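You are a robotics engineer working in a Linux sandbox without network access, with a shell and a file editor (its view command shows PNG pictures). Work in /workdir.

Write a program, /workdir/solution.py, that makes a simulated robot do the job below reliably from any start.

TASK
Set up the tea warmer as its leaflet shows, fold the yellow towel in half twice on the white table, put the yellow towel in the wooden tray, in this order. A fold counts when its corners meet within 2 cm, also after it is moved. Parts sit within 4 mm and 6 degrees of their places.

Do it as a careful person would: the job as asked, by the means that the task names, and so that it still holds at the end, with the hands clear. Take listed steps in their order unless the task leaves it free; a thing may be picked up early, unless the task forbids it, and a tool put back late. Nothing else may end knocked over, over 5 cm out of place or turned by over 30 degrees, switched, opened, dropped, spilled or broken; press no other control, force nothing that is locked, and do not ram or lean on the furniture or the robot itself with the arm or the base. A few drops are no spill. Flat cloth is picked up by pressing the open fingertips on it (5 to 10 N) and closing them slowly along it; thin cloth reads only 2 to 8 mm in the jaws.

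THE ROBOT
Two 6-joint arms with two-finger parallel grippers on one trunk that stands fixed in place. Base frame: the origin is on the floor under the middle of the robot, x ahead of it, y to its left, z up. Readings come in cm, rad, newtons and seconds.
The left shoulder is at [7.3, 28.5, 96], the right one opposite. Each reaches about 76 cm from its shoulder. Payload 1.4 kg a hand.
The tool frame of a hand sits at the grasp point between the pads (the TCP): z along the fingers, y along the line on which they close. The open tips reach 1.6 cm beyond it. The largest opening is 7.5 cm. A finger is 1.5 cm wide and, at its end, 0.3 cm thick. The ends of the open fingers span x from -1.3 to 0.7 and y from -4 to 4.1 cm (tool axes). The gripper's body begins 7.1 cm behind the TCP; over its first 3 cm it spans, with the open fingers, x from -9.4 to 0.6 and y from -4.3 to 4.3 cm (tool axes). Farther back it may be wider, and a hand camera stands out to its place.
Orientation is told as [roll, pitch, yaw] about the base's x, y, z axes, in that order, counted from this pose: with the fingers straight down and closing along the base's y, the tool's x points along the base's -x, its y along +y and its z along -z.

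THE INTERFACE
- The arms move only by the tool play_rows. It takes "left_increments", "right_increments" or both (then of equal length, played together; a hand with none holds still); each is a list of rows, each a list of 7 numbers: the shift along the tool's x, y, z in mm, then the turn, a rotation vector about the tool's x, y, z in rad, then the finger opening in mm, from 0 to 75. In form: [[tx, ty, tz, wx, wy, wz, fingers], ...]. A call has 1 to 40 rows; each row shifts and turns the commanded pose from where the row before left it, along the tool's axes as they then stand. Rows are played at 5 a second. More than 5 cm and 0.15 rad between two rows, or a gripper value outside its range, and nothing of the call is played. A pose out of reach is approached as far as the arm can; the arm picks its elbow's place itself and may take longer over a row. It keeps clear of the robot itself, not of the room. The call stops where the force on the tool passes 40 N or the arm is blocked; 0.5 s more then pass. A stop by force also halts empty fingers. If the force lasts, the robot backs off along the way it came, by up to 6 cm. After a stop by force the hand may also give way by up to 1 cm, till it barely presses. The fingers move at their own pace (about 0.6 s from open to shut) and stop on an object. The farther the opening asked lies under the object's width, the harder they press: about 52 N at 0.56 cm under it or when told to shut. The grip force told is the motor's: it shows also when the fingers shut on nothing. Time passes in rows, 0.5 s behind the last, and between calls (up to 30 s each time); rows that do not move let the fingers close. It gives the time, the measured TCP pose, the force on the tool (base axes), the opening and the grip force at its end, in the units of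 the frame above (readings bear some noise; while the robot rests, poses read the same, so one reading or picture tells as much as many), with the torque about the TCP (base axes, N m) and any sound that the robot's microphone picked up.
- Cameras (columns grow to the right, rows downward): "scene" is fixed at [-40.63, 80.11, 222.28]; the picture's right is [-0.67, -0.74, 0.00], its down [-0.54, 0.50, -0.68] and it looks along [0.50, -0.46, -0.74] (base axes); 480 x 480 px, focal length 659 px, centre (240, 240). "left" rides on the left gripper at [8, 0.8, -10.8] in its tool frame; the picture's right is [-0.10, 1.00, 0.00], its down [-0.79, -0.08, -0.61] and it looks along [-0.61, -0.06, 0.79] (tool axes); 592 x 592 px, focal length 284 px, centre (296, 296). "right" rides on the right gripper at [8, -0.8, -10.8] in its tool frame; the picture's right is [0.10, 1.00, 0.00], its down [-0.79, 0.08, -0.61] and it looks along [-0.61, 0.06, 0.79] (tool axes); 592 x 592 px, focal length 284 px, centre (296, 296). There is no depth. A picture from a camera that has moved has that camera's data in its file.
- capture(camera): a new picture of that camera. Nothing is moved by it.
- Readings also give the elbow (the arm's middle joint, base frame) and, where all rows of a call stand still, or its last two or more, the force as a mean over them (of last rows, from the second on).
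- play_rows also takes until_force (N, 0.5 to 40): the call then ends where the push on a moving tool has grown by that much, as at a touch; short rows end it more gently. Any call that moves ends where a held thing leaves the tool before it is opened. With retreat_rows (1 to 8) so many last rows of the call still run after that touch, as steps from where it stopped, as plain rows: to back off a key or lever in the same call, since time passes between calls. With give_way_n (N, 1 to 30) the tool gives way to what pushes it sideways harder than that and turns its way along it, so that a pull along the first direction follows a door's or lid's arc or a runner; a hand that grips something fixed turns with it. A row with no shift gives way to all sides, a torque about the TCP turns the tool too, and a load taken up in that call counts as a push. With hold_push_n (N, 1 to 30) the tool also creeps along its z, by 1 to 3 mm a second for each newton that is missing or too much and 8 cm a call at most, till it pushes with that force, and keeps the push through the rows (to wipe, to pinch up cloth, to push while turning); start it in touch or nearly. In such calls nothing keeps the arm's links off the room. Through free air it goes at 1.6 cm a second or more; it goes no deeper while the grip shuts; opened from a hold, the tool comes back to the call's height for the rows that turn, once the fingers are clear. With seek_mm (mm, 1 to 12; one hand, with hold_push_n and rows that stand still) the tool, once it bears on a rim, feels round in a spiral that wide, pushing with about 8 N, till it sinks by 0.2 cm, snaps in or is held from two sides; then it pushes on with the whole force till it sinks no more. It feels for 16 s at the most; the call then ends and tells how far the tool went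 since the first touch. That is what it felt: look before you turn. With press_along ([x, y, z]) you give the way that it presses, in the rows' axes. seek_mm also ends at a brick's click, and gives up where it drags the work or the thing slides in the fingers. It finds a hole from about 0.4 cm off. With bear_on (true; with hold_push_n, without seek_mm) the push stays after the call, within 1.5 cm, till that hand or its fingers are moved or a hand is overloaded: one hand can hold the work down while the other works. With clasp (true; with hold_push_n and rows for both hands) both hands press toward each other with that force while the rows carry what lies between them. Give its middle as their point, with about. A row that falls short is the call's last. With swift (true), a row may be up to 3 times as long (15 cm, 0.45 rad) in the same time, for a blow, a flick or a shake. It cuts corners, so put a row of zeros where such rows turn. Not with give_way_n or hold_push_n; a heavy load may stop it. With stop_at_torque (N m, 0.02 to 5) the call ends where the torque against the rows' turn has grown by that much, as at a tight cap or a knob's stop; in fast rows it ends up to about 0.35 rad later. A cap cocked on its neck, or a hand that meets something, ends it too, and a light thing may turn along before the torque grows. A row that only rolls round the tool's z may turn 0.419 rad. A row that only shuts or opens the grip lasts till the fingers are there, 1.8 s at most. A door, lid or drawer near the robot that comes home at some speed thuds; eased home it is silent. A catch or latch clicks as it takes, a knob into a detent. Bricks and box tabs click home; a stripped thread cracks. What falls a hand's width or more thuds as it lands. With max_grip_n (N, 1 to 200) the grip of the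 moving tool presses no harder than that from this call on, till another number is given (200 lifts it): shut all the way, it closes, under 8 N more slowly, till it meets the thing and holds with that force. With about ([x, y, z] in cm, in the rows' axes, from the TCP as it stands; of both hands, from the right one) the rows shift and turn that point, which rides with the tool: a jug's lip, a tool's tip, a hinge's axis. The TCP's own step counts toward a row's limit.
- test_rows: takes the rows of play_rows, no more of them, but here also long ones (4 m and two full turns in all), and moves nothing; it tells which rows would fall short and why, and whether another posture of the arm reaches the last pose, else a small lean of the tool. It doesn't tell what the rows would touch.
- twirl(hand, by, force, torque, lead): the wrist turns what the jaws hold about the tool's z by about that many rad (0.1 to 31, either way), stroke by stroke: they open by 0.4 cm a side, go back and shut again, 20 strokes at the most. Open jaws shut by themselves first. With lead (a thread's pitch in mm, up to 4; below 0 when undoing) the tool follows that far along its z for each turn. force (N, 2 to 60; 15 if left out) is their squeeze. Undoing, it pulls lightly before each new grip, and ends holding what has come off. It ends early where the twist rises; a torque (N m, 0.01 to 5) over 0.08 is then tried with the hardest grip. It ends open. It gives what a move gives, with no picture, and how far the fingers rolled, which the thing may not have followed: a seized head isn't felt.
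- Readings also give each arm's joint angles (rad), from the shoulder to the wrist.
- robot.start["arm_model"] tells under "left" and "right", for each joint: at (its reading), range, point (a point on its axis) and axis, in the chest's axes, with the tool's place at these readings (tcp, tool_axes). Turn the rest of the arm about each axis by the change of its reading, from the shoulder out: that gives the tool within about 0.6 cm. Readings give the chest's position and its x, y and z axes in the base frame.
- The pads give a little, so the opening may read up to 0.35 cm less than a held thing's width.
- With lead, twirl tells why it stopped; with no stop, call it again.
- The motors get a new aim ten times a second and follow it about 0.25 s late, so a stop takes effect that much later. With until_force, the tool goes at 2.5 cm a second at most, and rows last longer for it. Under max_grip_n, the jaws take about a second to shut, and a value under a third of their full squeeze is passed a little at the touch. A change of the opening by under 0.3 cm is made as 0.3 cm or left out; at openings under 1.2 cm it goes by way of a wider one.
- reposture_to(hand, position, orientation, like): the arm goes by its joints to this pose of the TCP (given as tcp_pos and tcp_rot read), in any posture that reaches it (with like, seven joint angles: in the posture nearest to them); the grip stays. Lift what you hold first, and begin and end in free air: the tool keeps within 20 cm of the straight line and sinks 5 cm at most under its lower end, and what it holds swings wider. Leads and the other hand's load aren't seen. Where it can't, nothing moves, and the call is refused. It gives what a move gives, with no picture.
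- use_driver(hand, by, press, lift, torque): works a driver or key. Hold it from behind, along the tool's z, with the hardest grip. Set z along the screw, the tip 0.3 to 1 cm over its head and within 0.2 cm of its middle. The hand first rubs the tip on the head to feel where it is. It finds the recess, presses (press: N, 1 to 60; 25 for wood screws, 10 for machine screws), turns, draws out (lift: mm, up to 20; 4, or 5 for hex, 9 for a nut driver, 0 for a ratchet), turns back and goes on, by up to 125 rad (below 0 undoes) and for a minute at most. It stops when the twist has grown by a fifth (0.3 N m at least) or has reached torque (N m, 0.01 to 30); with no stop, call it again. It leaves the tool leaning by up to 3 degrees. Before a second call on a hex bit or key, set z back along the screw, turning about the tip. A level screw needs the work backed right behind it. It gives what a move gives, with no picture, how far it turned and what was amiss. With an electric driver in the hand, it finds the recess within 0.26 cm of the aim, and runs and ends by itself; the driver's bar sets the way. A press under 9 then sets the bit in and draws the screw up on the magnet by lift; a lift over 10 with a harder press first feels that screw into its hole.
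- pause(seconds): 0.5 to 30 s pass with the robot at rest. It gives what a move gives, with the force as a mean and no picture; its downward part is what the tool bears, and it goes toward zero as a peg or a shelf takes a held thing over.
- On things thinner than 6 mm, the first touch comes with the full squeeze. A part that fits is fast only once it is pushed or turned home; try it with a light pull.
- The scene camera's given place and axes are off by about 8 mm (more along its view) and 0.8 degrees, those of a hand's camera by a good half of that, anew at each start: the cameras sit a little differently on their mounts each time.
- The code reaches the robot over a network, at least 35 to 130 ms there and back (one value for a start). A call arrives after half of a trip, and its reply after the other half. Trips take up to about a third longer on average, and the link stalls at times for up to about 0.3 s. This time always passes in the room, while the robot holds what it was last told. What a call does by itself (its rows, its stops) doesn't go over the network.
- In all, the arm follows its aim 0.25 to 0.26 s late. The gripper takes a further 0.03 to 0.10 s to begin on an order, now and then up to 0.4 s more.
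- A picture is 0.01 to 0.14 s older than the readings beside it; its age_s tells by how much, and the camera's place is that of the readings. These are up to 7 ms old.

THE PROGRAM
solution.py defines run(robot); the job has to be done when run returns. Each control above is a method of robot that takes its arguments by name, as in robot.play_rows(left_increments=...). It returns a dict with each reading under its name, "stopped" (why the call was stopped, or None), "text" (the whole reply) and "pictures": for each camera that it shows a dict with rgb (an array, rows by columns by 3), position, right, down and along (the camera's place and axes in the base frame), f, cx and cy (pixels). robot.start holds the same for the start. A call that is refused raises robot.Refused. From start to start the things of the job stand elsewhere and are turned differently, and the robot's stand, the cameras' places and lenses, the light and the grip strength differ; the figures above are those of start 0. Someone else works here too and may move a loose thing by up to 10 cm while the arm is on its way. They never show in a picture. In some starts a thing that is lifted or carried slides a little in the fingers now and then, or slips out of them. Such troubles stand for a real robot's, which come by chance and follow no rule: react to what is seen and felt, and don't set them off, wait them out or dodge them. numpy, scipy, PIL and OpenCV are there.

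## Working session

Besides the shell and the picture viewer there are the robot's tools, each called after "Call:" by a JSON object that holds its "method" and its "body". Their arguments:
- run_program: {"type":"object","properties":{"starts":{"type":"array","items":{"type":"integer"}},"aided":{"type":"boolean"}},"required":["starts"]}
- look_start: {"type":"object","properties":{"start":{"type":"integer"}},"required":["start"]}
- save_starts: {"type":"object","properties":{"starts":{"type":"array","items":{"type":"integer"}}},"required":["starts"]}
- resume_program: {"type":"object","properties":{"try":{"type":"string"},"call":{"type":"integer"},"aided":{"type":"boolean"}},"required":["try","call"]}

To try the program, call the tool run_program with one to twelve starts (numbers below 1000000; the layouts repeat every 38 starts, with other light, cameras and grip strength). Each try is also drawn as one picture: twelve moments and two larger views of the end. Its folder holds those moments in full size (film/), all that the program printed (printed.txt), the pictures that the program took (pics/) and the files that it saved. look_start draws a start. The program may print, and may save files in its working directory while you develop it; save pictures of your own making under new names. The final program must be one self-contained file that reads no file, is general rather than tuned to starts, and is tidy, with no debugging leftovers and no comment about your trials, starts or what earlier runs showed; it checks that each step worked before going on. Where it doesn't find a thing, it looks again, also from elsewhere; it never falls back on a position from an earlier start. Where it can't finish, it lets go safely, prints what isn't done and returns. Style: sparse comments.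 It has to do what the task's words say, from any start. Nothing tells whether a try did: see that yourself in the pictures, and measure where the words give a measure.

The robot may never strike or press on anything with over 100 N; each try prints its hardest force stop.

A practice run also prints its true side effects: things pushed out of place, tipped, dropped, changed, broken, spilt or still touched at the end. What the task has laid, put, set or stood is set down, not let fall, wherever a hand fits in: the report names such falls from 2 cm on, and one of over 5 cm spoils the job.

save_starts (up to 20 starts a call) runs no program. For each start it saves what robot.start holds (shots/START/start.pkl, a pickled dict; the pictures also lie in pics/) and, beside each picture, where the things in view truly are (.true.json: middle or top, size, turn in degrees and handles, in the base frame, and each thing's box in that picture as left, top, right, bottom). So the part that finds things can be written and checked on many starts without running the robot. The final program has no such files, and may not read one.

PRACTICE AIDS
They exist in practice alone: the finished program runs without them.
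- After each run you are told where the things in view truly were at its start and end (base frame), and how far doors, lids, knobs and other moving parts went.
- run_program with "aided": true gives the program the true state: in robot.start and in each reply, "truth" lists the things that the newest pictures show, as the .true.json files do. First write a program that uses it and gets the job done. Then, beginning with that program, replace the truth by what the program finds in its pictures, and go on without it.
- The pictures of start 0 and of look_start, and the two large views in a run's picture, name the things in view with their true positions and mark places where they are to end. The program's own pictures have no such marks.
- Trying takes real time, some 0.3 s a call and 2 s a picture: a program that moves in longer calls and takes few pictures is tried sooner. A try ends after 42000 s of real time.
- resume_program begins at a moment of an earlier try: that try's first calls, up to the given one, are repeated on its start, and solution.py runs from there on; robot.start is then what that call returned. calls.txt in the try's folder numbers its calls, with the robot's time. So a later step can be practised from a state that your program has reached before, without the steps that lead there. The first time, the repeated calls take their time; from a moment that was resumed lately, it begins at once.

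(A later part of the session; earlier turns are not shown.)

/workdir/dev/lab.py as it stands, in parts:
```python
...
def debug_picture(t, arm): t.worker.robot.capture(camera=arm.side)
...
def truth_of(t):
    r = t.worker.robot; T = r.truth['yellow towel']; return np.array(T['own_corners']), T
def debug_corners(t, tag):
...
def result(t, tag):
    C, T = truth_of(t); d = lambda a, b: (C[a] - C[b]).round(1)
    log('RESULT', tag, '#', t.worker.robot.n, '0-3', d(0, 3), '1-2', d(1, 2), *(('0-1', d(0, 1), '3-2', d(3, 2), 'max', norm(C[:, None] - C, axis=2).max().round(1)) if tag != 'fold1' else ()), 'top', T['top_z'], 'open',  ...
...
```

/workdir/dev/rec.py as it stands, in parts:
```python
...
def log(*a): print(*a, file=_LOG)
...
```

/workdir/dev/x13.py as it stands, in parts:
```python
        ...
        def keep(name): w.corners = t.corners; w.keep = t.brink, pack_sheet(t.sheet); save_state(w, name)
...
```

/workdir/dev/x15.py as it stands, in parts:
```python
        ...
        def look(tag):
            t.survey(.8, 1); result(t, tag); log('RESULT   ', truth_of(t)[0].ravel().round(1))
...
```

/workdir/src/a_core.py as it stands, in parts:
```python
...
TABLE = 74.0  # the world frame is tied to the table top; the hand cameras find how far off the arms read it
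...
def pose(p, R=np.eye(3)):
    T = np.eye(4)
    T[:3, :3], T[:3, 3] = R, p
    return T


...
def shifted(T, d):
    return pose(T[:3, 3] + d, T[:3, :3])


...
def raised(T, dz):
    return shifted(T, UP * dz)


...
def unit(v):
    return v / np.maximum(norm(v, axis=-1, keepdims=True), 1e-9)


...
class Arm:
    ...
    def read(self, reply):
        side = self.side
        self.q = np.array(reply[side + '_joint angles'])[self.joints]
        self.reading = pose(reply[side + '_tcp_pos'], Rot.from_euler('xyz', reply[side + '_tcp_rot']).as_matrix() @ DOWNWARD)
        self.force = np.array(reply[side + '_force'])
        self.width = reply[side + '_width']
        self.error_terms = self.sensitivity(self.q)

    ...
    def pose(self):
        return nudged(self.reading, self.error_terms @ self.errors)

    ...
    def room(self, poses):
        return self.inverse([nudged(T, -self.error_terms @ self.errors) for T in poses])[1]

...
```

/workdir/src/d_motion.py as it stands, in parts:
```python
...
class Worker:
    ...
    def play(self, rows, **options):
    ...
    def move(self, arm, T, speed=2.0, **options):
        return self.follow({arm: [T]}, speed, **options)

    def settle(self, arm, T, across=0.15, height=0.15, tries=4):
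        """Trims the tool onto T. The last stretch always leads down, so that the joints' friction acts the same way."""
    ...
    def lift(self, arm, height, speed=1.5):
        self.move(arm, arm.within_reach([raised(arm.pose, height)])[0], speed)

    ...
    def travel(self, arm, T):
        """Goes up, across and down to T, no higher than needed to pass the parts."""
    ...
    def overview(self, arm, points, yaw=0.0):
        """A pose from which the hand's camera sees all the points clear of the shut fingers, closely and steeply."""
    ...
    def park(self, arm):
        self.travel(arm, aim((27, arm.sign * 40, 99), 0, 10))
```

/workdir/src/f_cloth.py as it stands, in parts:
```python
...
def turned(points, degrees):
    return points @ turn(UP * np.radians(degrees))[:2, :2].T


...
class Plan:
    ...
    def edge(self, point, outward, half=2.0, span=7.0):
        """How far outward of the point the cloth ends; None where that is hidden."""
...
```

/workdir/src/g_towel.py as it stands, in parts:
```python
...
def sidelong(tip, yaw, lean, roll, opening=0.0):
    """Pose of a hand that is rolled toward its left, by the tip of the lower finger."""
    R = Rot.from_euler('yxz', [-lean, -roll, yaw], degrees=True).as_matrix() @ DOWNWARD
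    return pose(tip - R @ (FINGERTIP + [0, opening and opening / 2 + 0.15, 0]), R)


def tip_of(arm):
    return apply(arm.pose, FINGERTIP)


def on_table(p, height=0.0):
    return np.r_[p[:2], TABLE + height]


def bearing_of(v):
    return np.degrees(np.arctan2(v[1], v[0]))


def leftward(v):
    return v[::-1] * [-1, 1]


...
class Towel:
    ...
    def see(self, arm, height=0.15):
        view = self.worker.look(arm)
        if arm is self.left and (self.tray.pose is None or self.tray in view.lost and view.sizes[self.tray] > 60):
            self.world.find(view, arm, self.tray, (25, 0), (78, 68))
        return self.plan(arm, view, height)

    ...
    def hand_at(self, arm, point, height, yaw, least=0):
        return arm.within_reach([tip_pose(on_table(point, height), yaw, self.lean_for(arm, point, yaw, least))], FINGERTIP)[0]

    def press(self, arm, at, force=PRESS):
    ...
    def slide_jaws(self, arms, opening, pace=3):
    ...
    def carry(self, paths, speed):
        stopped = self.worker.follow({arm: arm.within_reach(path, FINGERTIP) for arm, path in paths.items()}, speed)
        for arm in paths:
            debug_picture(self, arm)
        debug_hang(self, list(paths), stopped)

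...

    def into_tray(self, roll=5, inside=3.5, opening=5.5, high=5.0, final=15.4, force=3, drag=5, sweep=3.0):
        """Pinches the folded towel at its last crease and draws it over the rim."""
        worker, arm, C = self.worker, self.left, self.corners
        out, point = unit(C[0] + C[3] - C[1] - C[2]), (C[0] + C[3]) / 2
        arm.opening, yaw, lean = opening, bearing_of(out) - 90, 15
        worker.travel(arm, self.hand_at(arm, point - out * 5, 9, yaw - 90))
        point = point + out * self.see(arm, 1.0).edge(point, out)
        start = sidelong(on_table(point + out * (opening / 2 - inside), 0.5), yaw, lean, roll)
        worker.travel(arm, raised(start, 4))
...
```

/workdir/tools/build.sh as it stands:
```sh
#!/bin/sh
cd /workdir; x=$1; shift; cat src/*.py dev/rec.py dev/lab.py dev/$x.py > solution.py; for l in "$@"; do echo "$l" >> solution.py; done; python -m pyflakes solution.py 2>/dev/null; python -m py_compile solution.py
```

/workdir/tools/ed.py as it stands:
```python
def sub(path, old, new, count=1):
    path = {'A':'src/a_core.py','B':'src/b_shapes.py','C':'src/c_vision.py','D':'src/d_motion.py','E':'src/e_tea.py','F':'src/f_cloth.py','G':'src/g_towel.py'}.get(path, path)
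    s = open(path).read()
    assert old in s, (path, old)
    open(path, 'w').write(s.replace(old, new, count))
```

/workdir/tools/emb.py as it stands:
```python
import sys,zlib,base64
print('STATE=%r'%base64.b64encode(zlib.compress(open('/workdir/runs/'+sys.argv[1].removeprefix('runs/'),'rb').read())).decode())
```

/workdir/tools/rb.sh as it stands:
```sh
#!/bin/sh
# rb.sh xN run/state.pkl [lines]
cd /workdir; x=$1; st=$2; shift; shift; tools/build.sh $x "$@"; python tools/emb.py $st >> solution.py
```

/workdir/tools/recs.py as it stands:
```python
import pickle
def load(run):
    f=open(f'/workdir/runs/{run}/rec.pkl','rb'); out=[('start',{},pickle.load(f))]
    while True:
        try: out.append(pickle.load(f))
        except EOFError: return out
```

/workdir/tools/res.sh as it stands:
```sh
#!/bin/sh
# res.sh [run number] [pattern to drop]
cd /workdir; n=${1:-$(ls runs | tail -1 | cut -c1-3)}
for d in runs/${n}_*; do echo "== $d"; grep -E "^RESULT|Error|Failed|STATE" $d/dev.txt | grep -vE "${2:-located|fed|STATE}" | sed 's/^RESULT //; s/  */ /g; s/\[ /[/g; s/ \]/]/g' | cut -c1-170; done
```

View /workdir/view/m.png

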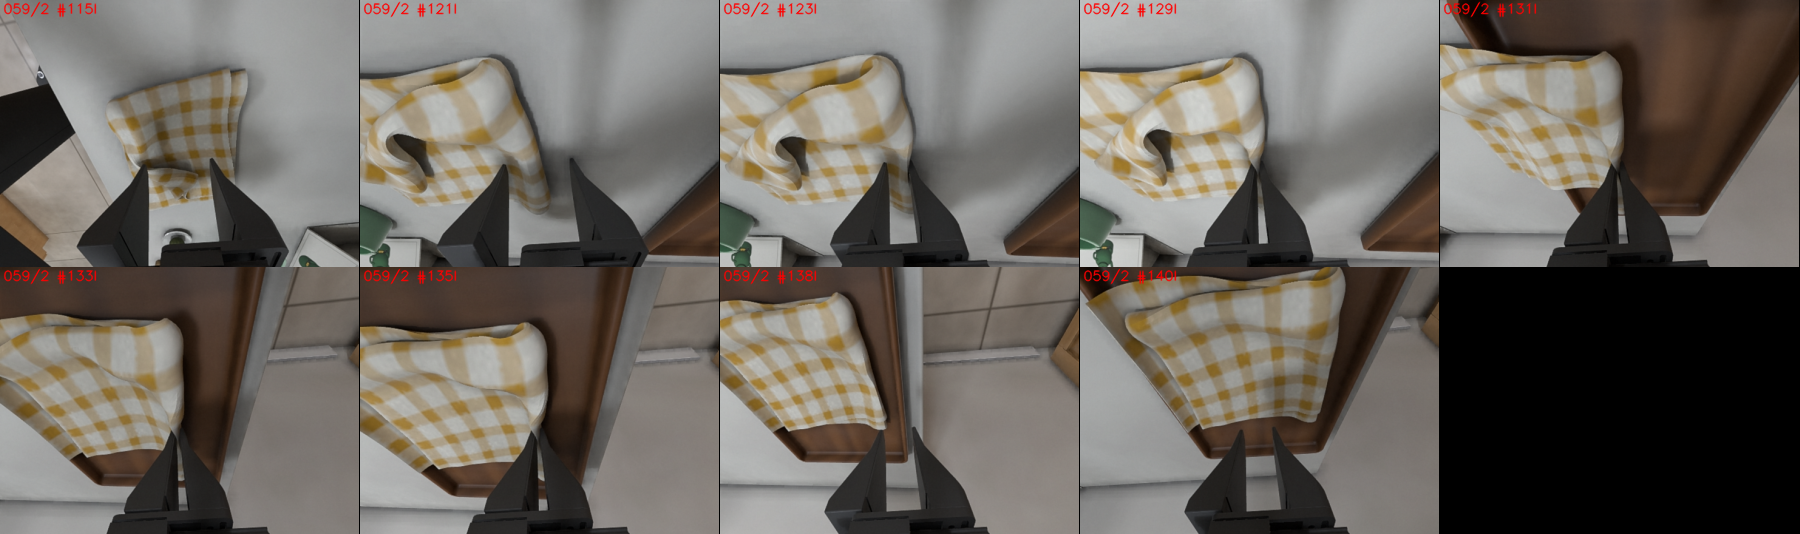

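```bash
cd /workdir && python - <<'EOF'
import sys; sys.path.insert(0,'tools')
from ed import sub
sub('G',"""        debug_picture(self, arm)
        self.slide_jaws([arm], 2.0)
        debug_picture(self, arm)""","""        debug_picture(self, arm); result(self, 'pinned')
        self.slide_jaws([arm], 2.0)
        debug_picture(self, arm); result(self, 'ploughed')""")
EOF
tools/rb.sh x13 058_start2/state2.pkl "V=(None,None,dict(inside=6.0, opening=7.5, final=15.0, sweep=4))"
```

```text
(no output)
```

Call:
{"method": "resume_program", "body": {"try": "058_start2", "call": 113, "aided": true}}

```text
start 2: the program ran to its end; ended at 236 s after 26 calls; force stops 0; side effects: none; picture: runs/060_start2/film.png
truly, at the start (base frame, cm): green tea warmer middle [54.0, -24.5, 76.5], turned -45.0 degrees; tealight middle [42.3, -26.7, 74.8], turned -85.0 degrees; cross grate middle [37.0, -39.5, 74.6], turned -41.0 degrees; green teapot middle [51.7, -51.4, 78.4], turned -172.0 degrees; ginger piece middle [34.2, -28.8, 74.8], turned -87.0 degrees; steel infuser middle [51.6, -36.6, 77.0], turned -94.0 degrees; blooming tea ball middle [39.9, -19.5, 76.0], turned -99.0 degrees; green teapot lid middle [35.8, -56.7, 75.9], turned -76.0 degrees; yellow towel middle [51.5, 2.9, 74.1], its own corners [[35.4, 21.2, 74.2], [36.6, -15.0, 74.3], [66.7, -14.9, 74.1], [65.5, 21.4, 74.1]], 100% lying open; white table top [56.5, -8.0, 74.0], turned -90.0 degrees; towel tray top [52.9, 33.0, 74.5], turned -1.0 degrees; little dish middle [39.9, -19.5, 74.6], turned -99.0 degrees; gingerbread roof middle [31.5, -80.5, 75.2], turned 0.0 degrees; lower tree half middle [45.5, -76.1, 78.7], turned -90.0 degrees; gingerbread fence middle [40.5, -80.5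, 76.9], turned -90.0 degrees; wooden tray middle [52.9, 33.0, 75.2], turned -1.0 degrees
truly, at the end (base frame, cm): green tea warmer middle [54.0, -24.5, 76.5], turned -45.0 degrees; tealight middle [42.3, -26.7, 74.8], turned -85.0 degrees; cross grate middle [37.0, -39.5, 74.6], turned -41.0 degrees; green teapot middle [51.7, -51.4, 78.4], turned -172.0 degrees; ginger piece middle [34.2, -28.8, 74.8], turned -87.0 degrees; steel infuser middle [51.6, -36.6, 77.0], turned -94.0 degrees; blooming tea ball middle [39.9, -19.5, 76.0], turned -99.0 degrees; green teapot lid middle [35.8, -56.7, 75.9], turned -76.0 degrees; yellow towel middle [50.6, 32.6, 75.0], its own corners [[59.0, 25.6, 75.3], [57.5, 23.3, 74.6], [57.7, 23.1, 74.8], [57.9, 25.4, 74.9]], 27% lying open; white table top [56.5, -8.0, 74.0], turned -90.0 degrees; towel tray top [52.9, 33.0, 74.5], turned -1.0 degrees; wooden tray middle [52.9, 33.0, 75.2], turned -1.0 degrees; little dish middle [39.9, -19.5, 74.6], turned -99.0 degrees
```

```bash
cd /workdir && tools/res.sh; python tools/pm.py 5 360 0,0,592,440 060_start2:114-200
```

```text
== runs/060_start2
variant (None, None, {'inside': 6.0, 'opening': 7.5, 'final': 15.0, 'sweep': 4})
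pinned # 120 0-3 [0.4 -0.1 0.3] 1-2 [0. 0.9 -0.1] 0-1 [0.1 0. 0.7] 3-2 [-0.3 1. 0.3] max 1.1 top 77.3 open 0.28
ploughed # 122 0-3 [0.5 0. 0.3] 1-2 [0. 0.9 -0.1] 0-1 [0.1 0.2 0.7] 3-2 [-0.4 1.1 0.3] max 1.3 top 77.5 open 0.26
taken 0.35 [5.5 -14.5 -0.7]
taken # 128 0-3 [0.5 0. 0.3] 1-2 [0. 0.9 -0.1] 0-1 [0.2 0.7 0.8] 3-2 [-0.3 1.6 0.4] max 1.8 top 77.4 open 0.25
on rim # 130 0-3 [0.8 0. 0.5] 1-2 [-0.2 0.6 -0.1] 0-1 [1.1 1.7 1.2] 3-2 [0.1 2.3 0.6] max 2.7 top 82.0 open 0.24
inside # 132 0-3 [1.1 0.1 0.4] 1-2 [-0.2 0.3 -0.2] 0-1 [1.5 2.3 0.7] 3-2 [0.2 2.5 0.1] max 2.9 top 80.7 open 0.24
tail [2.6 0.2 0. 2.3] [1.3 0.6 0.8 0.9]
end # 139 0-3 [1.1 0.2 0.4] 1-2 [-0.2 0.2 -0.2] 0-1 [1.5 2.3 0.7] 3-2 [0.2 2.3 0.1] max 2.9 top 77.7 open 0.27
```

View /workdir/view/m.png

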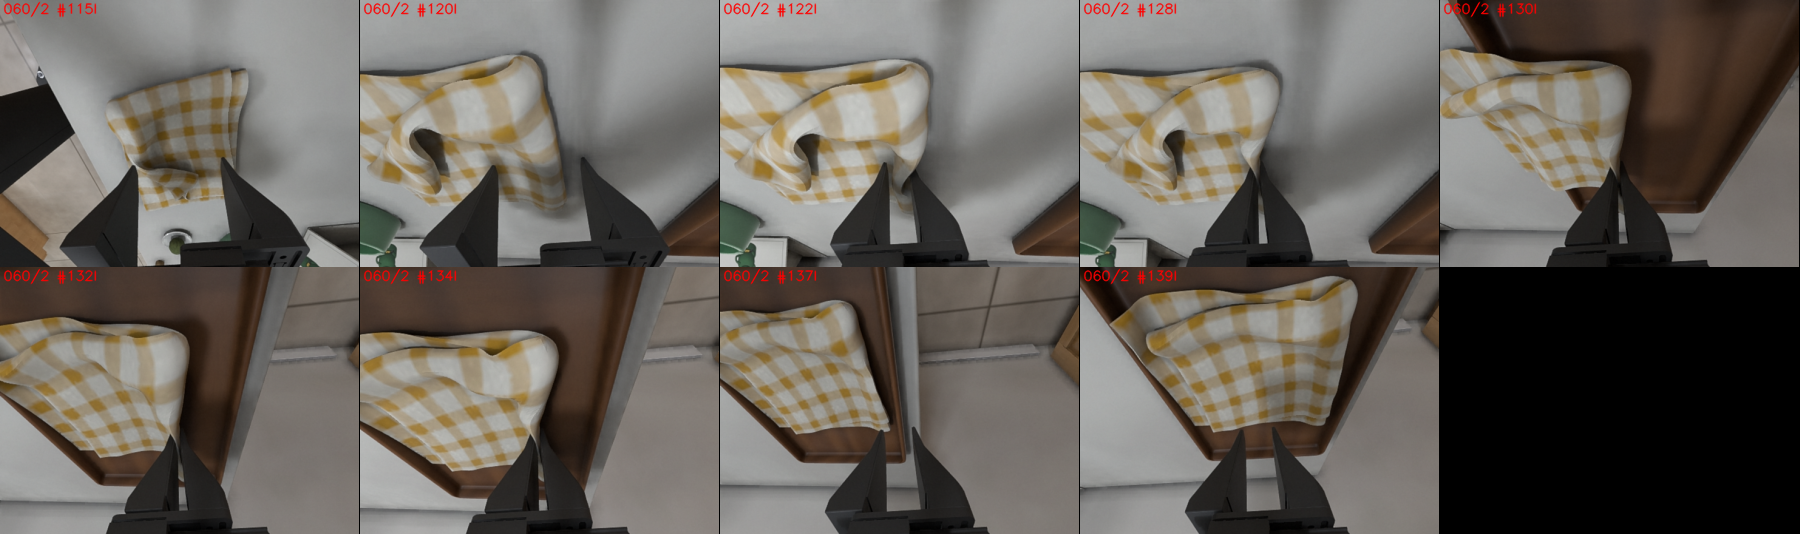

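```bash
cd /workdir && python - <<'EOF'
s=open('src/g_towel.py').read()
open('dev/g_towel_060.txt','w').write(s)
i=s.index("    def into_tray(")
s=s[:i]+'''    def into_tray(self, roll=64, inside=1.3, opening=3.0, high=5.5, final=17.7, aside=0.0, drag=50, back=0.0):
        """Takes the folded towel by its last crease and draws it over the rim."""
        worker, arm, C = self.worker, self.left, self.corners
        out = unit(C[0] + C[3] - C[1] - C[2])
        point = (C[0] + C[3]) / 2 - aside * leftward(out)
        arm.opening, yaw, lean = opening, bearing_of(out) - 90, 15
        worker.travel(arm, self.hand_at(arm, point - out * 5, 9, yaw - 90))
        point = point + out * self.see(arm, 1.0).edge(point, out)

        def hand(beyond, z):
            return sidelong(on_table(point + out * beyond, z), yaw, lean, roll, opening)

        log('RESULT room', arm.room([hand(2, 5), hand(0, 0.3)]))
        worker.travel(arm, hand(2, 5))
        worker.move(arm, hand(1.2, 2))
        worker.settle(arm, hand(1.2, 0.3), 0.2, 0.1)
        worker.move(arm, hand(-inside, 0.3), 0.5)
        debug_picture(self, arm)
        self.slide_jaws([arm], 0.0, 2)
        debug_picture(self, arm)
        log('RESULT taken', arm.width, arm.force, (truth_of(self)[0][1] - tip_of(arm)).round(1)); result(self, 'taken')
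        middle = self.tray.pose[0, 3]
        rim, inward = self.rim(np.clip(point[0], middle - 3, middle + 3))

        def over(u, z, roll=drag):
            return sidelong(on_table(rim + u * inward, z), bearing_of(inward) - 90, lean, roll)

        self.carry({arm: [shifted(arm.pose, np.r_[4 * out, 0.5])]}, 1.2)
        result(self, 'pulled')
        self.carry({arm: [over(-7, 3), over(-2, high), over(8, high)]}, 1.2)
        result(self, 'on rim')
        self.carry({arm: [over(final + 0.8, high - 0.5)]}, 1.2)
        result(self, 'inside')
        self.carry({arm: [over(final + 0.2, 3, 25), over(final, 1.6, 20)]}, 1.0)
        self.slide_jaws([arm], 1.6, 1)
        self.carry({arm: [shifted(arm.pose, np.r_[inward * u, z]) for u, z in ((0.5, 1.5), (3, 4), (4, 8))]}, 1.0)
        log('RESULT tail', ((truth_of(self)[0][:, :2] - rim) @ inward).round(1), truth_of(self)[0][:, 2] - 74)
        self.corners = self.tray.pose[:2, 3] + turned(np.array([(-9, 8), (-9, -8), (9, -8), (9, 8)]), bearing_of(inward) - 90)
'''
open('src/g_towel.py','w').write(s)
EOF
tools/rb.sh x13 058_start11/state2.pkl "V=(None,None,dict())"
```

```text
(no output)
```

Call:
{"method": "resume_program", "body": {"try": "058_start11", "call": 111, "aided": true}}

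```text
start 11: the program ran to its end; ended at 224 s after 23 calls; force stops 0; side effects: tea ginger on the floor; picture: runs/061_start11/film.png
truly, at the start (base frame, cm): green tea warmer middle [44.0, -19.5, 76.5], turned -45.0 degrees; tealight middle [37.9, -31.7, 74.8], turned -74.0 degrees; cross grate middle [27.9, -30.7, 74.6], turned -36.0 degrees; green teapot middle [43.2, -45.3, 78.4], turned -175.0 degrees; ginger piece middle [24.6, -0.9, 74.8], turned 162.0 degrees; steel infuser middle [49.0, -32.6, 77.0], turned -64.0 degrees; blooming tea ball middle [26.6, -15.7, 76.0], turned -91.0 degrees; green teapot lid middle [26.5, -48.2, 75.9], turned -22.0 degrees; yellow towel middle [41.5, 7.9, 74.1], its own corners [[25.4, 26.2, 74.2], [26.6, -10.0, 74.3], [56.7, -9.9, 74.1], [55.5, 26.4, 74.1]], 100% lying open; white table top [46.5, -3.0, 74.0], turned -90.0 degrees; towel tray top [41.5, 38.5, 74.5], turned 0.0 degrees; lower tree half middle [35.5, -71.1, 78.7], turned -90.0 degrees; gingerbread fence middle [30.5, -75.5, 76.9], turned -90.0 degrees; little dish middle [26.6, -15.7, 74.6], turned -91.0 degrees; gingerbread roof middle [21.5, -75.5, 75.2], turned 0.0 degrees; wooden tray middle [41.5, 38.5, 75.2], turned 0.0 degrees
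truly, at the end (base frame, cm):
```

```bash
cd /workdir && tools/res.sh; python tools/pm.py 5 360 0,0,592,440 058_start11:111 061_start11:112-200
```

```text
== runs/061_start11
room [0.14 0.16]
taken 0.25 [0. -0.2 -0.1] [6.7 -15.1 -1.6]
taken # 121 0-3 [-0.4 -0.6 0.4] 1-2 [0. 1. 0.] 0-1 [-1.2 -0.6 0.8] 3-2 [-0.8 1. 0.4] max 1.6 top 77.5 open 0.27
pulled # 123 0-3 [-0.2 -0.1 0.4] 1-2 [-0.1 1. -0.1] 0-1 [-0.9 0.7 0.8] 3-2 [-0.8 1.8 0.3] max 2.1 top 77.7 open 0.27
on rim # 125 0-3 [-0.1 -0.2 0.3] 1-2 [0. 1. -0.1] 0-1 [-0.5 1. 0.6] 3-2 [-0.4 2.2 0.2] max 2.2 top 80.7 open 0.26
inside # 127 0-3 [0.2 0. 0.4] 1-2 [-0.1 0.5 -0.1] 0-1 [-0.1 1.7 0.8] 3-2 [-0.4 2.2 0.3] max 2.3 top 79.8 open 0.26
tail [4. 2.5 1.9 4.2] [1.3 0.6 0.7 1.]
end # 134 0-3 [0.4 -0.2 0.3] 1-2 [-0.1 0.6 -0.1] 0-1 [0. 1.5 0.7] 3-2 [-0.5 2.3 0.3] max 2.4 top 77.4 open 0.26
```

View /workdir/view/m.png

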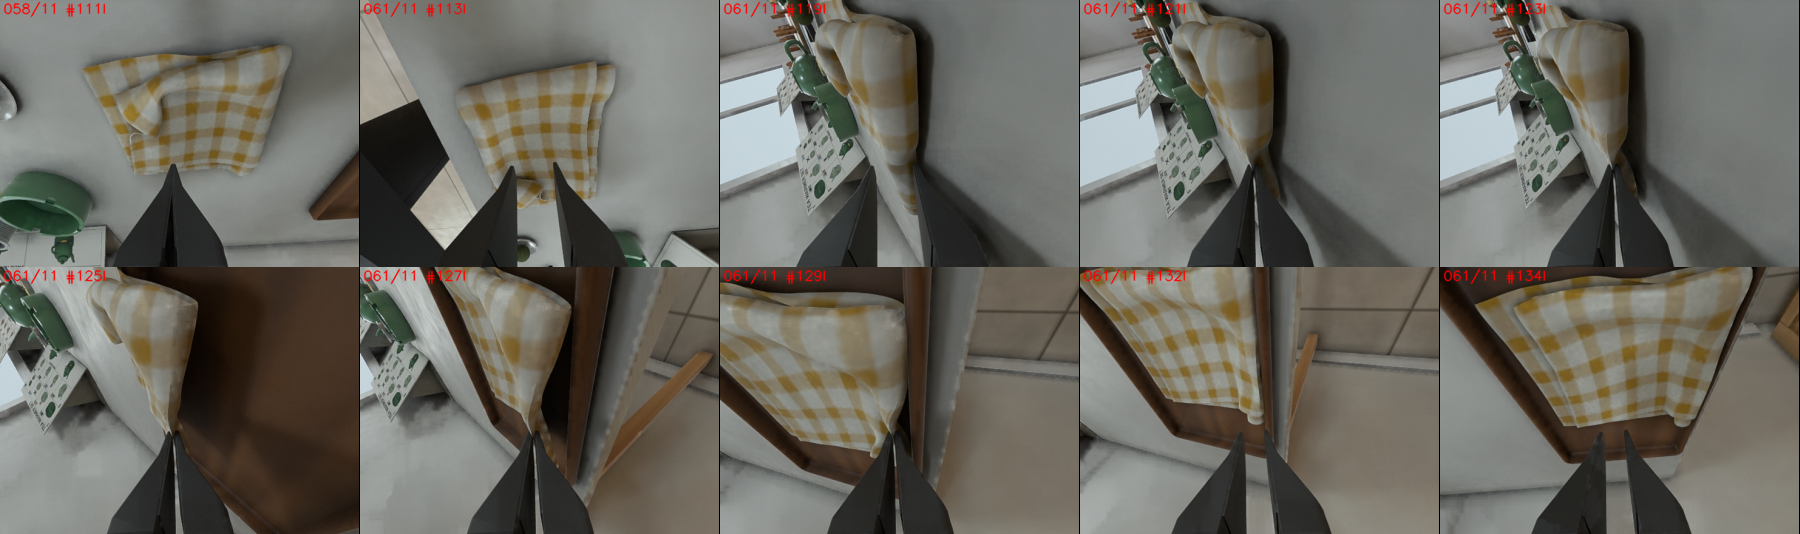

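```bash
cd /workdir && python - <<'EOF'
import sys; sys.path.insert(0,'tools')
from ed import sub
sub('G','''    def slide_jaws(self, arms, opening, pace=3):
        for _ in range(3):
            count = max(int(pace * max(abs(arm.width - opening) for arm in arms)), 1) + 1
            for arm in arms:
                arm.opening = opening
            rows = {arm: [[0] * 6 + [float(10 * w)] for w in [*np.linspace(arm.width, opening, count)[1:], *[opening] * 3]] for arm in arms}
            if not self.worker.play(rows, max_grip_n=200):
                return
''','''    def slide_jaws(self, arms, opening, pace=3, drift=np.zeros(3)):
        """Sets the jaws slowly, while the hand shifts by the drift for each cm that they close."""
        for _ in range(3):
            count, rows = max(int(pace * max(abs(arm.width - opening) for arm in arms)), 1), {}
            for arm in arms:
                arm.opening, widths = opening, np.r_[np.linspace(arm.width, opening, count + 1), [opening] * 3]
                steps = np.outer(-np.diff(widths), drift @ arm.pose[:3, :3])
                rows[arm] = (10 * np.c_[steps, 0 * steps, widths[1:]]).tolist()
            if not self.worker.play(rows, max_grip_n=200):
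                return
''')
sub('G',"roll=64, inside=1.3, opening=3.0, high=5.5, final=17.7, aside=0.0, drag=50, back=0.0","roll=55, inside=2.0, opening=3.4, high=5.5, final=17.2, aside=0.0, drag=50, back=0.1, pin=9")
sub('G',"""        log('RESULT room', arm.room([hand(2, 5), hand(0, 0.3)]))
        worker.travel(arm, hand(2, 5))
""","""        worker.travel(arm, hand(2, 5))
        self.right.opening, peg = 0.0, self.hand_at(self.right, point - pin * out, 0.6, yaw)
        worker.travel(self.right, raised(peg, 5))
        self.press(self.right, peg, 4)
""")
sub('G',"""        self.slide_jaws([arm], 0.0, 2)
        debug_picture(self, arm)
        log('RESULT taken'""","""        self.slide_jaws([arm], 0.0, 2, np.r_[out, 0] * (np.cos(np.radians(roll)) / 2 + back))
        worker.lift(self.right, 6)
        worker.park(self.right)
        debug_picture(self, arm)
        log('RESULT taken'""")
EOF
tools/rb.sh x15 058_start11/state2.pkl "V='''
C = t.corners; forward, across = unit(C[1] + C[2] - C[0] - C[3]), unit(C[1] - C[2]); yaw = bearing_of(forward) + 90
def hand(point, ahead, z): return sidelong(on_table(point + ahead * forward, z), yaw, 20, 30)
edge = C[1] - 3.5 * across
w.travel(arm, hand(edge, -10, 6))
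t.carry({arm: [hand(edge, -10, 3.0), hand(edge, -6, 2.2), hand(edge, 0.5, 2.0), hand(edge, 1.5, 6)]}, 1.2)
look('stroked')
t.into_tray(); w.travel(t.left, w.overview(t.left, np.insert(t.corners, 2, TABLE, axis=1))); t.see(t.left, 1.2); result(t, 'end')
'''"
```

```text
(no output)
```

Call:
{"method": "resume_program", "body": {"try": "058_start11", "call": 111, "aided": true}}

```text
start 11: the program ran to its end; ended at 194 s after 3 calls; force stops 0; side effects: tea ginger on the floor; picture: runs/062_start11/film.png
truly, at the start (base frame, cm): green tea warmer middle [44.0, -19.5, 76.5], turned -45.0 degrees; tealight middle [37.9, -31.7, 74.8], turned -74.0 degrees; cross grate middle [27.9, -30.7, 74.6], turned -36.0 degrees; green teapot middle [43.2, -45.3, 78.4], turned -175.0 degrees; ginger piece middle [24.6, -0.9, 74.8], turned 162.0 degrees; steel infuser middle [49.0, -32.6, 77.0], turned -64.0 degrees; blooming tea ball middle [26.6, -15.7, 76.0], turned -91.0 degrees; green teapot lid middle [26.5, -48.2, 75.9], turned -22.0 degrees; yellow towel middle [41.5, 7.9, 74.1], its own corners [[25.4, 26.2, 74.2], [26.6, -10.0, 74.3], [56.7, -9.9, 74.1], [55.5, 26.4, 74.1]], 100% lying open; white table top [46.5, -3.0, 74.0], turned -90.0 degrees; towel tray top [41.5, 38.5, 74.5], turned 0.0 degrees; lower tree half middle [35.5, -71.1, 78.7], turned -90.0 degrees; gingerbread fence middle [30.5, -75.5, 76.9], turned -90.0 degrees; little dish middle [26.6, -15.7, 74.6], turned -91.0 degrees; gingerbread roof middle [21.5, -75.5, 75.2], turned 0.0 degrees; wooden tray middle [41.5, 38.5, 75.2], turned 0.0 degrees
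truly, at the end (base frame, cm): 
y(T['own_corners']), T
                            ~~~~~~~^^^^^^^^^^^^^^^^
KeyError: 'yellow towel'
```

```bash
cd /workdir && tools/res.sh; python tools/pm.py 5 360 0,0,592,440 062_start11:112-200
```

```text
== runs/062_start11
KeyError: 'yellow towel'
```

View /workdir/view/m.png

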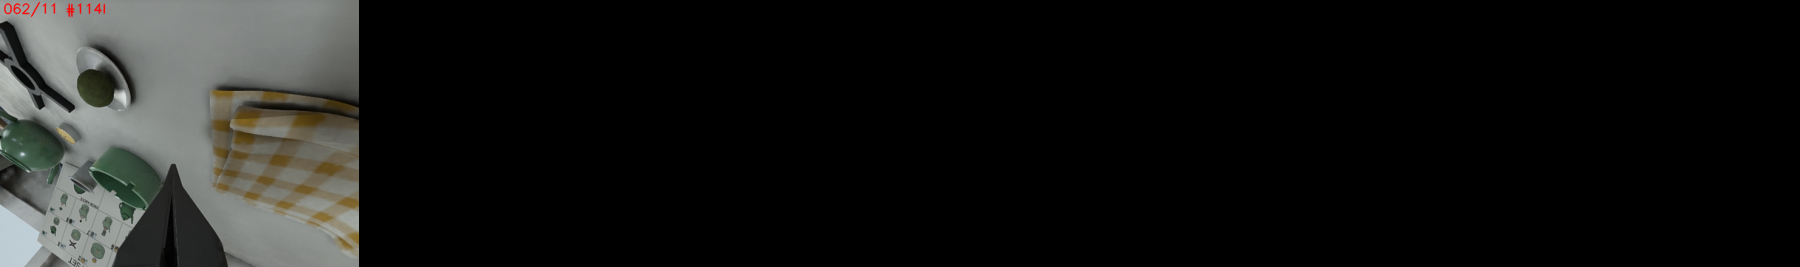

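```bash
cd /workdir && python - <<'EOF'
import sys; sys.path.insert(0,'tools')
from ed import sub
for f in ('dev/lab.py','solution.py'):
    sub(f,"T = r.truth['yellow towel']; return","T = r.truth.get('yellow towel', dict(own_corners=np.zeros((4, 3)), top_z=0)); return")
EOF
```

```text
(no output)
```

Call:
{"method": "resume_program", "body": {"try": "058_start11", "call": 111, "aided": true}}

```text
start 11: the program ran to its end; ended at 247 s after 33 calls; force stops 0; side effects: tea ginger on the floor; picture: runs/063_start11/film.png
truly, at the start (base frame, cm): green tea warmer middle [44.0, -19.5, 76.5], turned -45.0 degrees; tealight middle [37.9, -31.7, 74.8], turned -74.0 degrees; cross grate middle [27.9, -30.7, 74.6], turned -36.0 degrees; green teapot middle [43.2, -45.3, 78.4], turned -175.0 degrees; ginger piece middle [24.6, -0.9, 74.8], turned 162.0 degrees; steel infuser middle [49.0, -32.6, 77.0], turned -64.0 degrees; blooming tea ball middle [26.6, -15.7, 76.0], turned -91.0 degrees; green teapot lid middle [26.5, -48.2, 75.9], turned -22.0 degrees; yellow towel middle [41.5, 7.9, 74.1], its own corners [[25.4, 26.2, 74.2], [26.6, -10.0, 74.3], [56.7, -9.9, 74.1], [55.5, 26.4, 74.1]], 100% lying open; white table top [46.5, -3.0, 74.0], turned -90.0 degrees; towel tray top [41.5, 38.5, 74.5], turned 0.0 degrees; lower tree half middle [35.5, -71.1, 78.7], turned -90.0 degrees; gingerbread fence middle [30.5, -75.5, 76.9], turned -90.0 degrees; little dish middle [26.6, -15.7, 74.6], turned -91.0 degrees; gingerbread roof middle [21.5, -75.5, 75.2], turned 0.0 degrees; wooden tray middle [41.5, 38.5, 75.2], turned 0.0 degrees
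truly, at the end (base frame, cm):
```

```bash
cd /workdir && tools/res.sh; python tools/pm.py 5 360 0,0,592,440 063_start11:115-200
```

```text
== runs/063_start11
stroked # 116 0-3 [0. 0. 0.] 1-2 [0. 0. 0.] 0-1 [0. 0. 0.] 3-2 [0. 0. 0.] max 0.0 top 0 open None
 [0. 0. 0. 0. 0. 0. 0. 0. 0. 0. 0. 0.]
taken 0.52 [-0.1 -0.8 0.1] [-33.4 -11.6 -75.7]
taken # 131 0-3 [0. 0. 0.] 1-2 [0. 0. 0.] 0-1 [0. 0. 0.] 3-2 [0. 0. 0.] max 0.0 top 0 open None
pulled # 133 0-3 [0. 0. 0.] 1-2 [0. 0. 0.] 0-1 [0. 0. 0.] 3-2 [0. 0. 0.] max 0.0 top 0 open None
on rim # 135 0-3 [0. 0. 0.] 1-2 [0. 0. 0.] 0-1 [0. 0. 0.] 3-2 [0. 0. 0.] max 0.0 top 0 open None
inside # 137 0-3 [0. 0. 0.] 1-2 [0. 0. 0.] 0-1 [0. 0. 0.] 3-2 [0. 0. 0.] max 0.0 top 0 open None
tail [-28.8 -28.8 -28.8 -28.8] [-74. -74. -74. -74.]
end # 144 0-3 [0. 0. 0.] 1-2 [0. 0. 0.] 0-1 [0. 0. 0.] 3-2 [0. 0. 0.] max 0.0 top 0 open None
```

View /workdir/view/m.png

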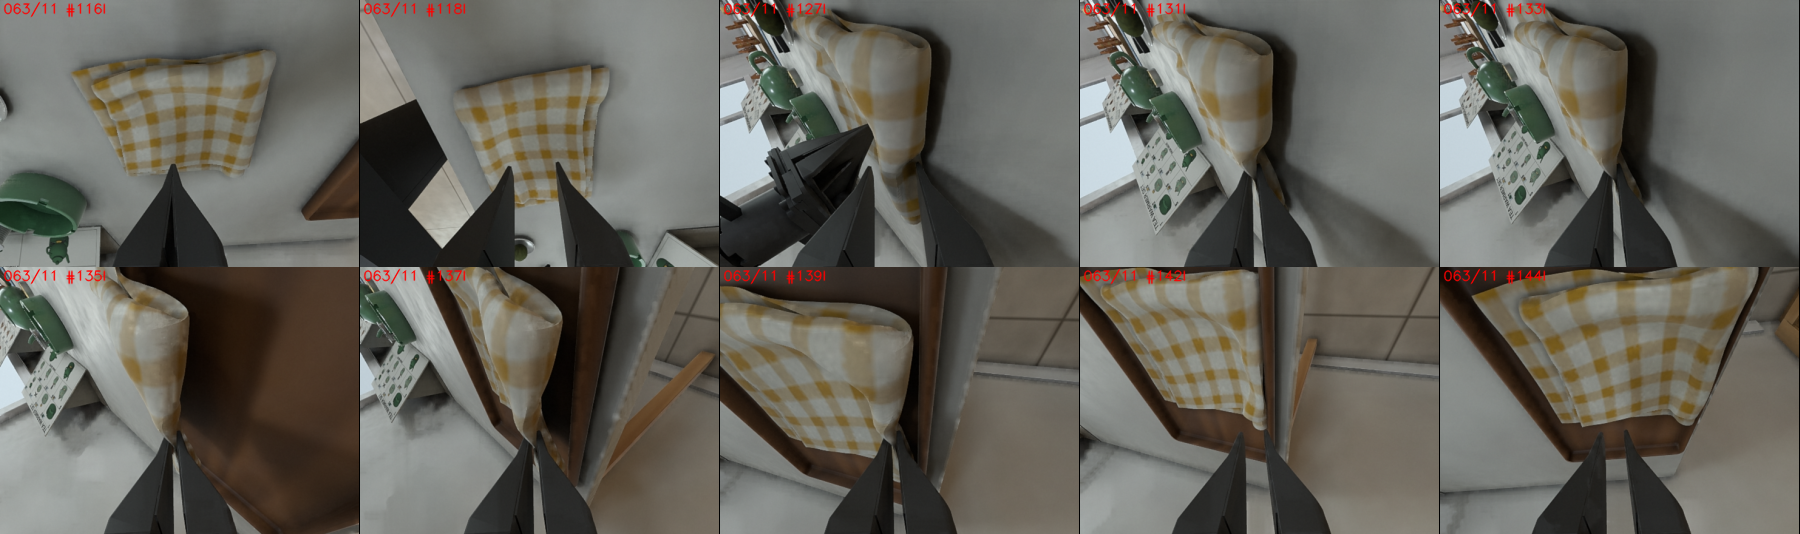

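```bash
cd /workdir && python - <<'EOF'
import sys; sys.path.insert(0,'tools')
from recs import load
for run in ('061_start11','063_start11'):
    R=load(run)
    for n,k,r in R[:8]: print(run,n,'truth' in r, [t['name'][:8] for t in r.get('truth') or []])
EOF
```

```text
061_start11 start True ['green te', 'tealight', 'cross gr', 'green te', 'steel in', 'blooming', 'green te', 'yellow t', 'white ta', 'towel tr', 'little d', 'wooden t', 'lower tr', 'teapot l', 'gingerbr', 'gingerbr']
061_start11 play_rows True ['green te', 'tealight', 'cross gr', 'green te', 'steel in', 'blooming', 'green te', 'yellow t', 'white ta', 'towel tr', 'little d', 'wooden t', 'lower tr', 'teapot l', 'gingerbr', 'gingerbr']
061_start11 capture True ['green te', 'tealight', 'cross gr', 'green te', 'steel in', 'blooming', 'green te', 'yellow t', 'white ta', 'towel tr', 'little d', 'wooden t', 'lower tr', 'teapot l', 'gingerbr', 'gingerbr']
061_start11 play_rows True ['green te', 'tealight', 'cross gr', 'green te', 'steel in', 'blooming', 'green te', 'yellow t', 'white ta', 'towel tr', 'wooden t', 'little d', 'lower tr', 'teapot l', 'gingerbr', 'gingerbr']
061_start11 play_rows True ['green te', 'tealight', 'cross gr', 'green te', 'steel in', 'blooming', 'green te', 'yellow t', 'white ta', 'towel tr', 'wooden t', 'little d', 'lower tr', 'teapot l', 'gingerbr', 'gingerbr']
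061_start11 play_rows True ['green te', 'tealight', 'cross gr', 'green te', 'steel in', 'blooming', 'green te', 'yellow t', 'white ta', 'towel tr', 'wooden t', 'little d', 'lower tr', 'teapot l', 'gingerbr', 'gingerbr']
061_start11 play_rows True ['green te', 'tealight', 'cross gr', 'green te', 'steel in', 'blooming', 'green te', 'yellow t', 'white ta', 'towel tr', 'wooden t', 'little d', 'lower tr', 'teapot l', 'gingerbr', 'gingerbr']
061_start11 play_rows True ['green te', 'tealight', 'cross gr', 'green te', 'steel in', 'blooming', 'green te', 'yellow t', 'white ta', 'towel tr', 'wooden t', 'little d', 'lower tr', 'teapot l', 'gingerbr', 'gingerbr']
063_start11 start True []
063_start11 play_rows True []
063_start11 play_rows True []
063_start11 capture True []
063_start11 play_rows True []
063_start11 capture True []
063_start11 play_rows True []
063_start11 capture True []
```

```bash
cd /workdir && cat > dev/v1.txt <<'EOF'
V='''
C = t.corners; forward, across = unit(C[1] + C[2] - C[0] - C[3]), unit(C[1] - C[2]); yaw = bearing_of(forward) + 90
def hand(point, ahead, z): return sidelong(on_table(point + ahead * forward, z), yaw, 20, 30)
edge = C[1] - 3.5 * across
w.travel(arm, hand(edge, -10, 6))
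t.carry({arm: [hand(edge, -10, 3.0), hand(edge, -6, 2.2), hand(edge, 0.5, 2.0), hand(edge, 1.5, 6)]}, 1.2)
look('stroked'); keep('state2.pkl')
t.into_tray(); w.travel(t.left, w.overview(t.left, np.insert(t.corners, 2, TABLE, axis=1))); t.see(t.left, 1.2); result(t, 'end')
'''
EOF
tools/rb.sh x15 058_start2/state2.pkl "$(cat dev/v1.txt)"
```

```text
(no output)
```

Call:
{"method": "resume_program", "body": {"try": "058_start2", "call": 113, "aided": true}}

```text
start 2: the program ran to its end; ended at 258 s after 35 calls; force stops 0; side effects: none; picture: runs/064_start2/film.png
truly, at the start (base frame, cm): green tea warmer middle [54.0, -24.5, 76.5], turned -45.0 degrees; tealight middle [42.3, -26.7, 74.8], turned -85.0 degrees; cross grate middle [37.0, -39.5, 74.6], turned -41.0 degrees; green teapot middle [51.7, -51.4, 78.4], turned -172.0 degrees; ginger piece middle [34.2, -28.8, 74.8], turned -87.0 degrees; steel infuser middle [51.6, -36.6, 77.0], turned -94.0 degrees; blooming tea ball middle [39.9, -19.5, 76.0], turned -99.0 degrees; green teapot lid middle [35.8, -56.7, 75.9], turned -76.0 degrees; yellow towel middle [51.5, 2.9, 74.1], its own corners [[35.4, 21.2, 74.2], [36.6, -15.0, 74.3], [66.7, -14.9, 74.1], [65.5, 21.4, 74.1]], 100% lying open; white table top [56.5, -8.0, 74.0], turned -90.0 degrees; towel tray top [52.9, 33.0, 74.5], turned -1.0 degrees; little dish middle [39.9, -19.5, 74.6], turned -99.0 degrees; gingerbread roof middle [31.5, -80.5, 75.2], turned 0.0 degrees; lower tree half middle [45.5, -76.1, 78.7], turned -90.0 degrees; gingerbread fence middle [40.5, -80.5, 76.9], turned -90.0 degrees; wooden tray middle [52.9, 33.0, 75.2], turned -1.0 degrees
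truly, at the end (base frame, cm): green tea warmer middle [54.0, -24.5, 76.5], turned -45.0 degrees; tealight middle [42.3, -26.7, 74.8], turned -85.0 degrees; cross grate middle [37.0, -39.5, 74.6], turned -41.0 degrees; green teapot middle [51.7, -51.4, 78.4], turned -172.0 degrees; ginger piece middle [34.2, -28.8, 74.8], turned -87.0 degrees; steel infuser middle [51.6, -36.6, 77.0], turned -94.0 degrees; blooming tea ball middle [39.9, -19.5, 76.0], turned -99.0 degrees; green teapot lid middle [35.8, -56.7, 75.9], turned -76.0 degrees; yellow towel middle [50.6, 34.2, 75.0], its own corners [[59.6, 27.7, 75.2], [58.0, 25.6, 74.6], [58.1, 25.1, 74.7], [58.3, 27.4, 75.0]], 28% lying open; white table top [56.5, -8.0, 74.0], turned -90.0 degrees; towel tray top [52.9, 33.0, 74.5], turned -1.0 degrees; wooden tray middle [52.9, 33.0, 75.2], turned -1.0 degrees; little dish middle [39.9, -19.5, 74.6], turned -99.0 degrees
```

```bash
cd /workdir && tools/res.sh "" xx; python tools/pm.py 5 360 0,0,592,440 064_start2:115-200
```

```text
== runs/064_start2
stroked # 118 0-3 [1. -0.3 0.4] 1-2 [-0.1 0.9 -0.1] 0-1 [0.8 -0.2 0.8] 3-2 [-0.3 1. 0.3] max 1.2 top 77.3 open 0.27
 [52.9 -8.9 74.9 52.1 -8.7 74.1 52.2 -9.6 74.2 51.9 -8.6 74.5]
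STATE state2.pkl call 118
taken 0.3 [-0.3 -0.7 -0.3] [8. -13.3 -1.6]
taken # 135 0-3 [1. -0.2 0.4] 1-2 [-0.1 0.9 -0.1] 0-1 [0.8 0. 0.8] 3-2 [-0.3 1.1 0.3] max 1.3 top 77.4 open 0.27
pulled # 137 0-3 [1.2 0.5 0.3] 1-2 [-0.1 0.9 -0.1] 0-1 [1. 1.3 0.7] 3-2 [-0.3 1.7 0.3] max 2.5 top 77.5 open 0.28
on rim # 139 0-3 [1.3 0.2 0.2] 1-2 [0. 0.9 -0.1] 0-1 [1.6 1.5 0.4] 3-2 [0.3 2.2 0.1] max 2.9 top 80.9 open 0.27
inside # 141 0-3 [1.4 0.4 0.2] 1-2 [-0.1 0.5 -0.1] 0-1 [1.6 2.2 0.6] 3-2 [0.1 2.3 0.3] max 3.1 top 80.3 open 0.26
tail [4.7 2.5 2. 4.3] [1.2 0.6 0.7 1.]
end # 148 0-3 [1.3 0.3 0.2] 1-2 [-0.1 0.5 -0.1] 0-1 [1.6 2.1 0.6] 3-2 [0.2 2.3 0.3] max 3.0 top 77.5 open 0.28
```

View /workdir/view/m.png

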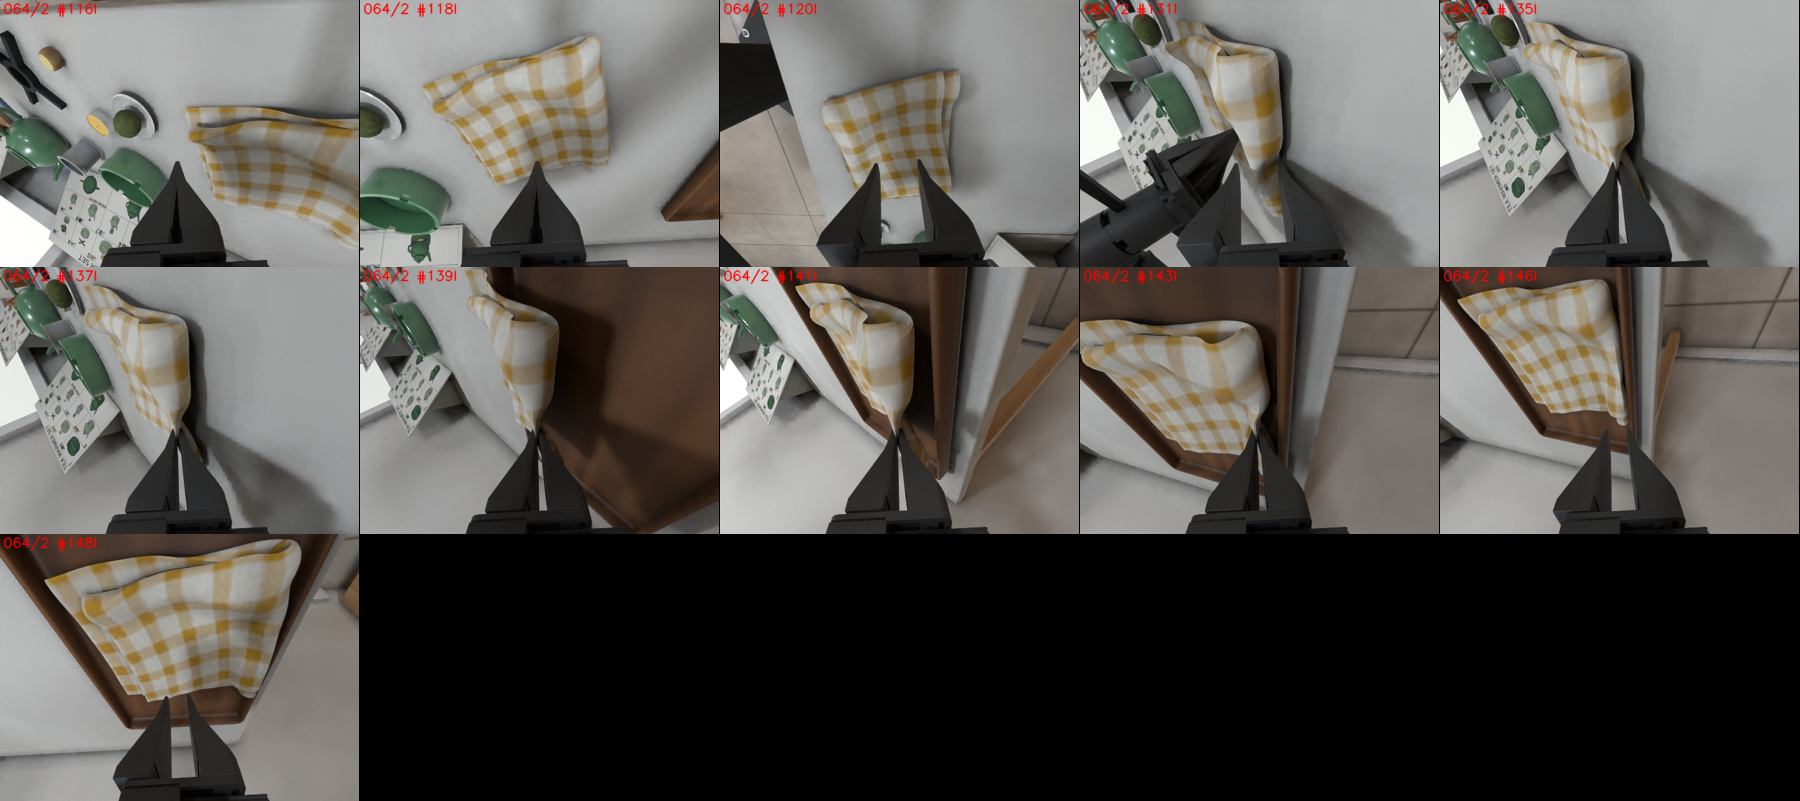

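```bash
cd /workdir && python - <<'EOF'
import sys; sys.path.insert(0,'tools')
from ed import sub
sub('G',"""        self.slide_jaws([arm], 0.0, 2, np.r_[out, 0] * (np.cos(np.radians(roll)) / 2 + back))
""","""        self.slide_jaws([arm], gap_, 2, np.r_[out, 0] * (np.cos(np.radians(roll)) / 2))
        debug_picture(self, arm)
        a = tip_of(arm)
        worker.move(arm, shifted(arm.pose, np.r_[out * back, 0]), 0.3)
        debug_picture(self, arm)
        log('RESULT back', (tip_of(arm) - a).round(1), (tip_of(arm)[:2] - point) @ out)
        self.slide_jaws([arm], 0.0, 2)
""")
sub('G',"back=0.1, pin=9","back=1.4, pin=9, gap_=0.9")
EOF
tools/rb.sh x13 058_start2/state2.pkl "V=(None,None,dict())"
```

```text
(no output)
```

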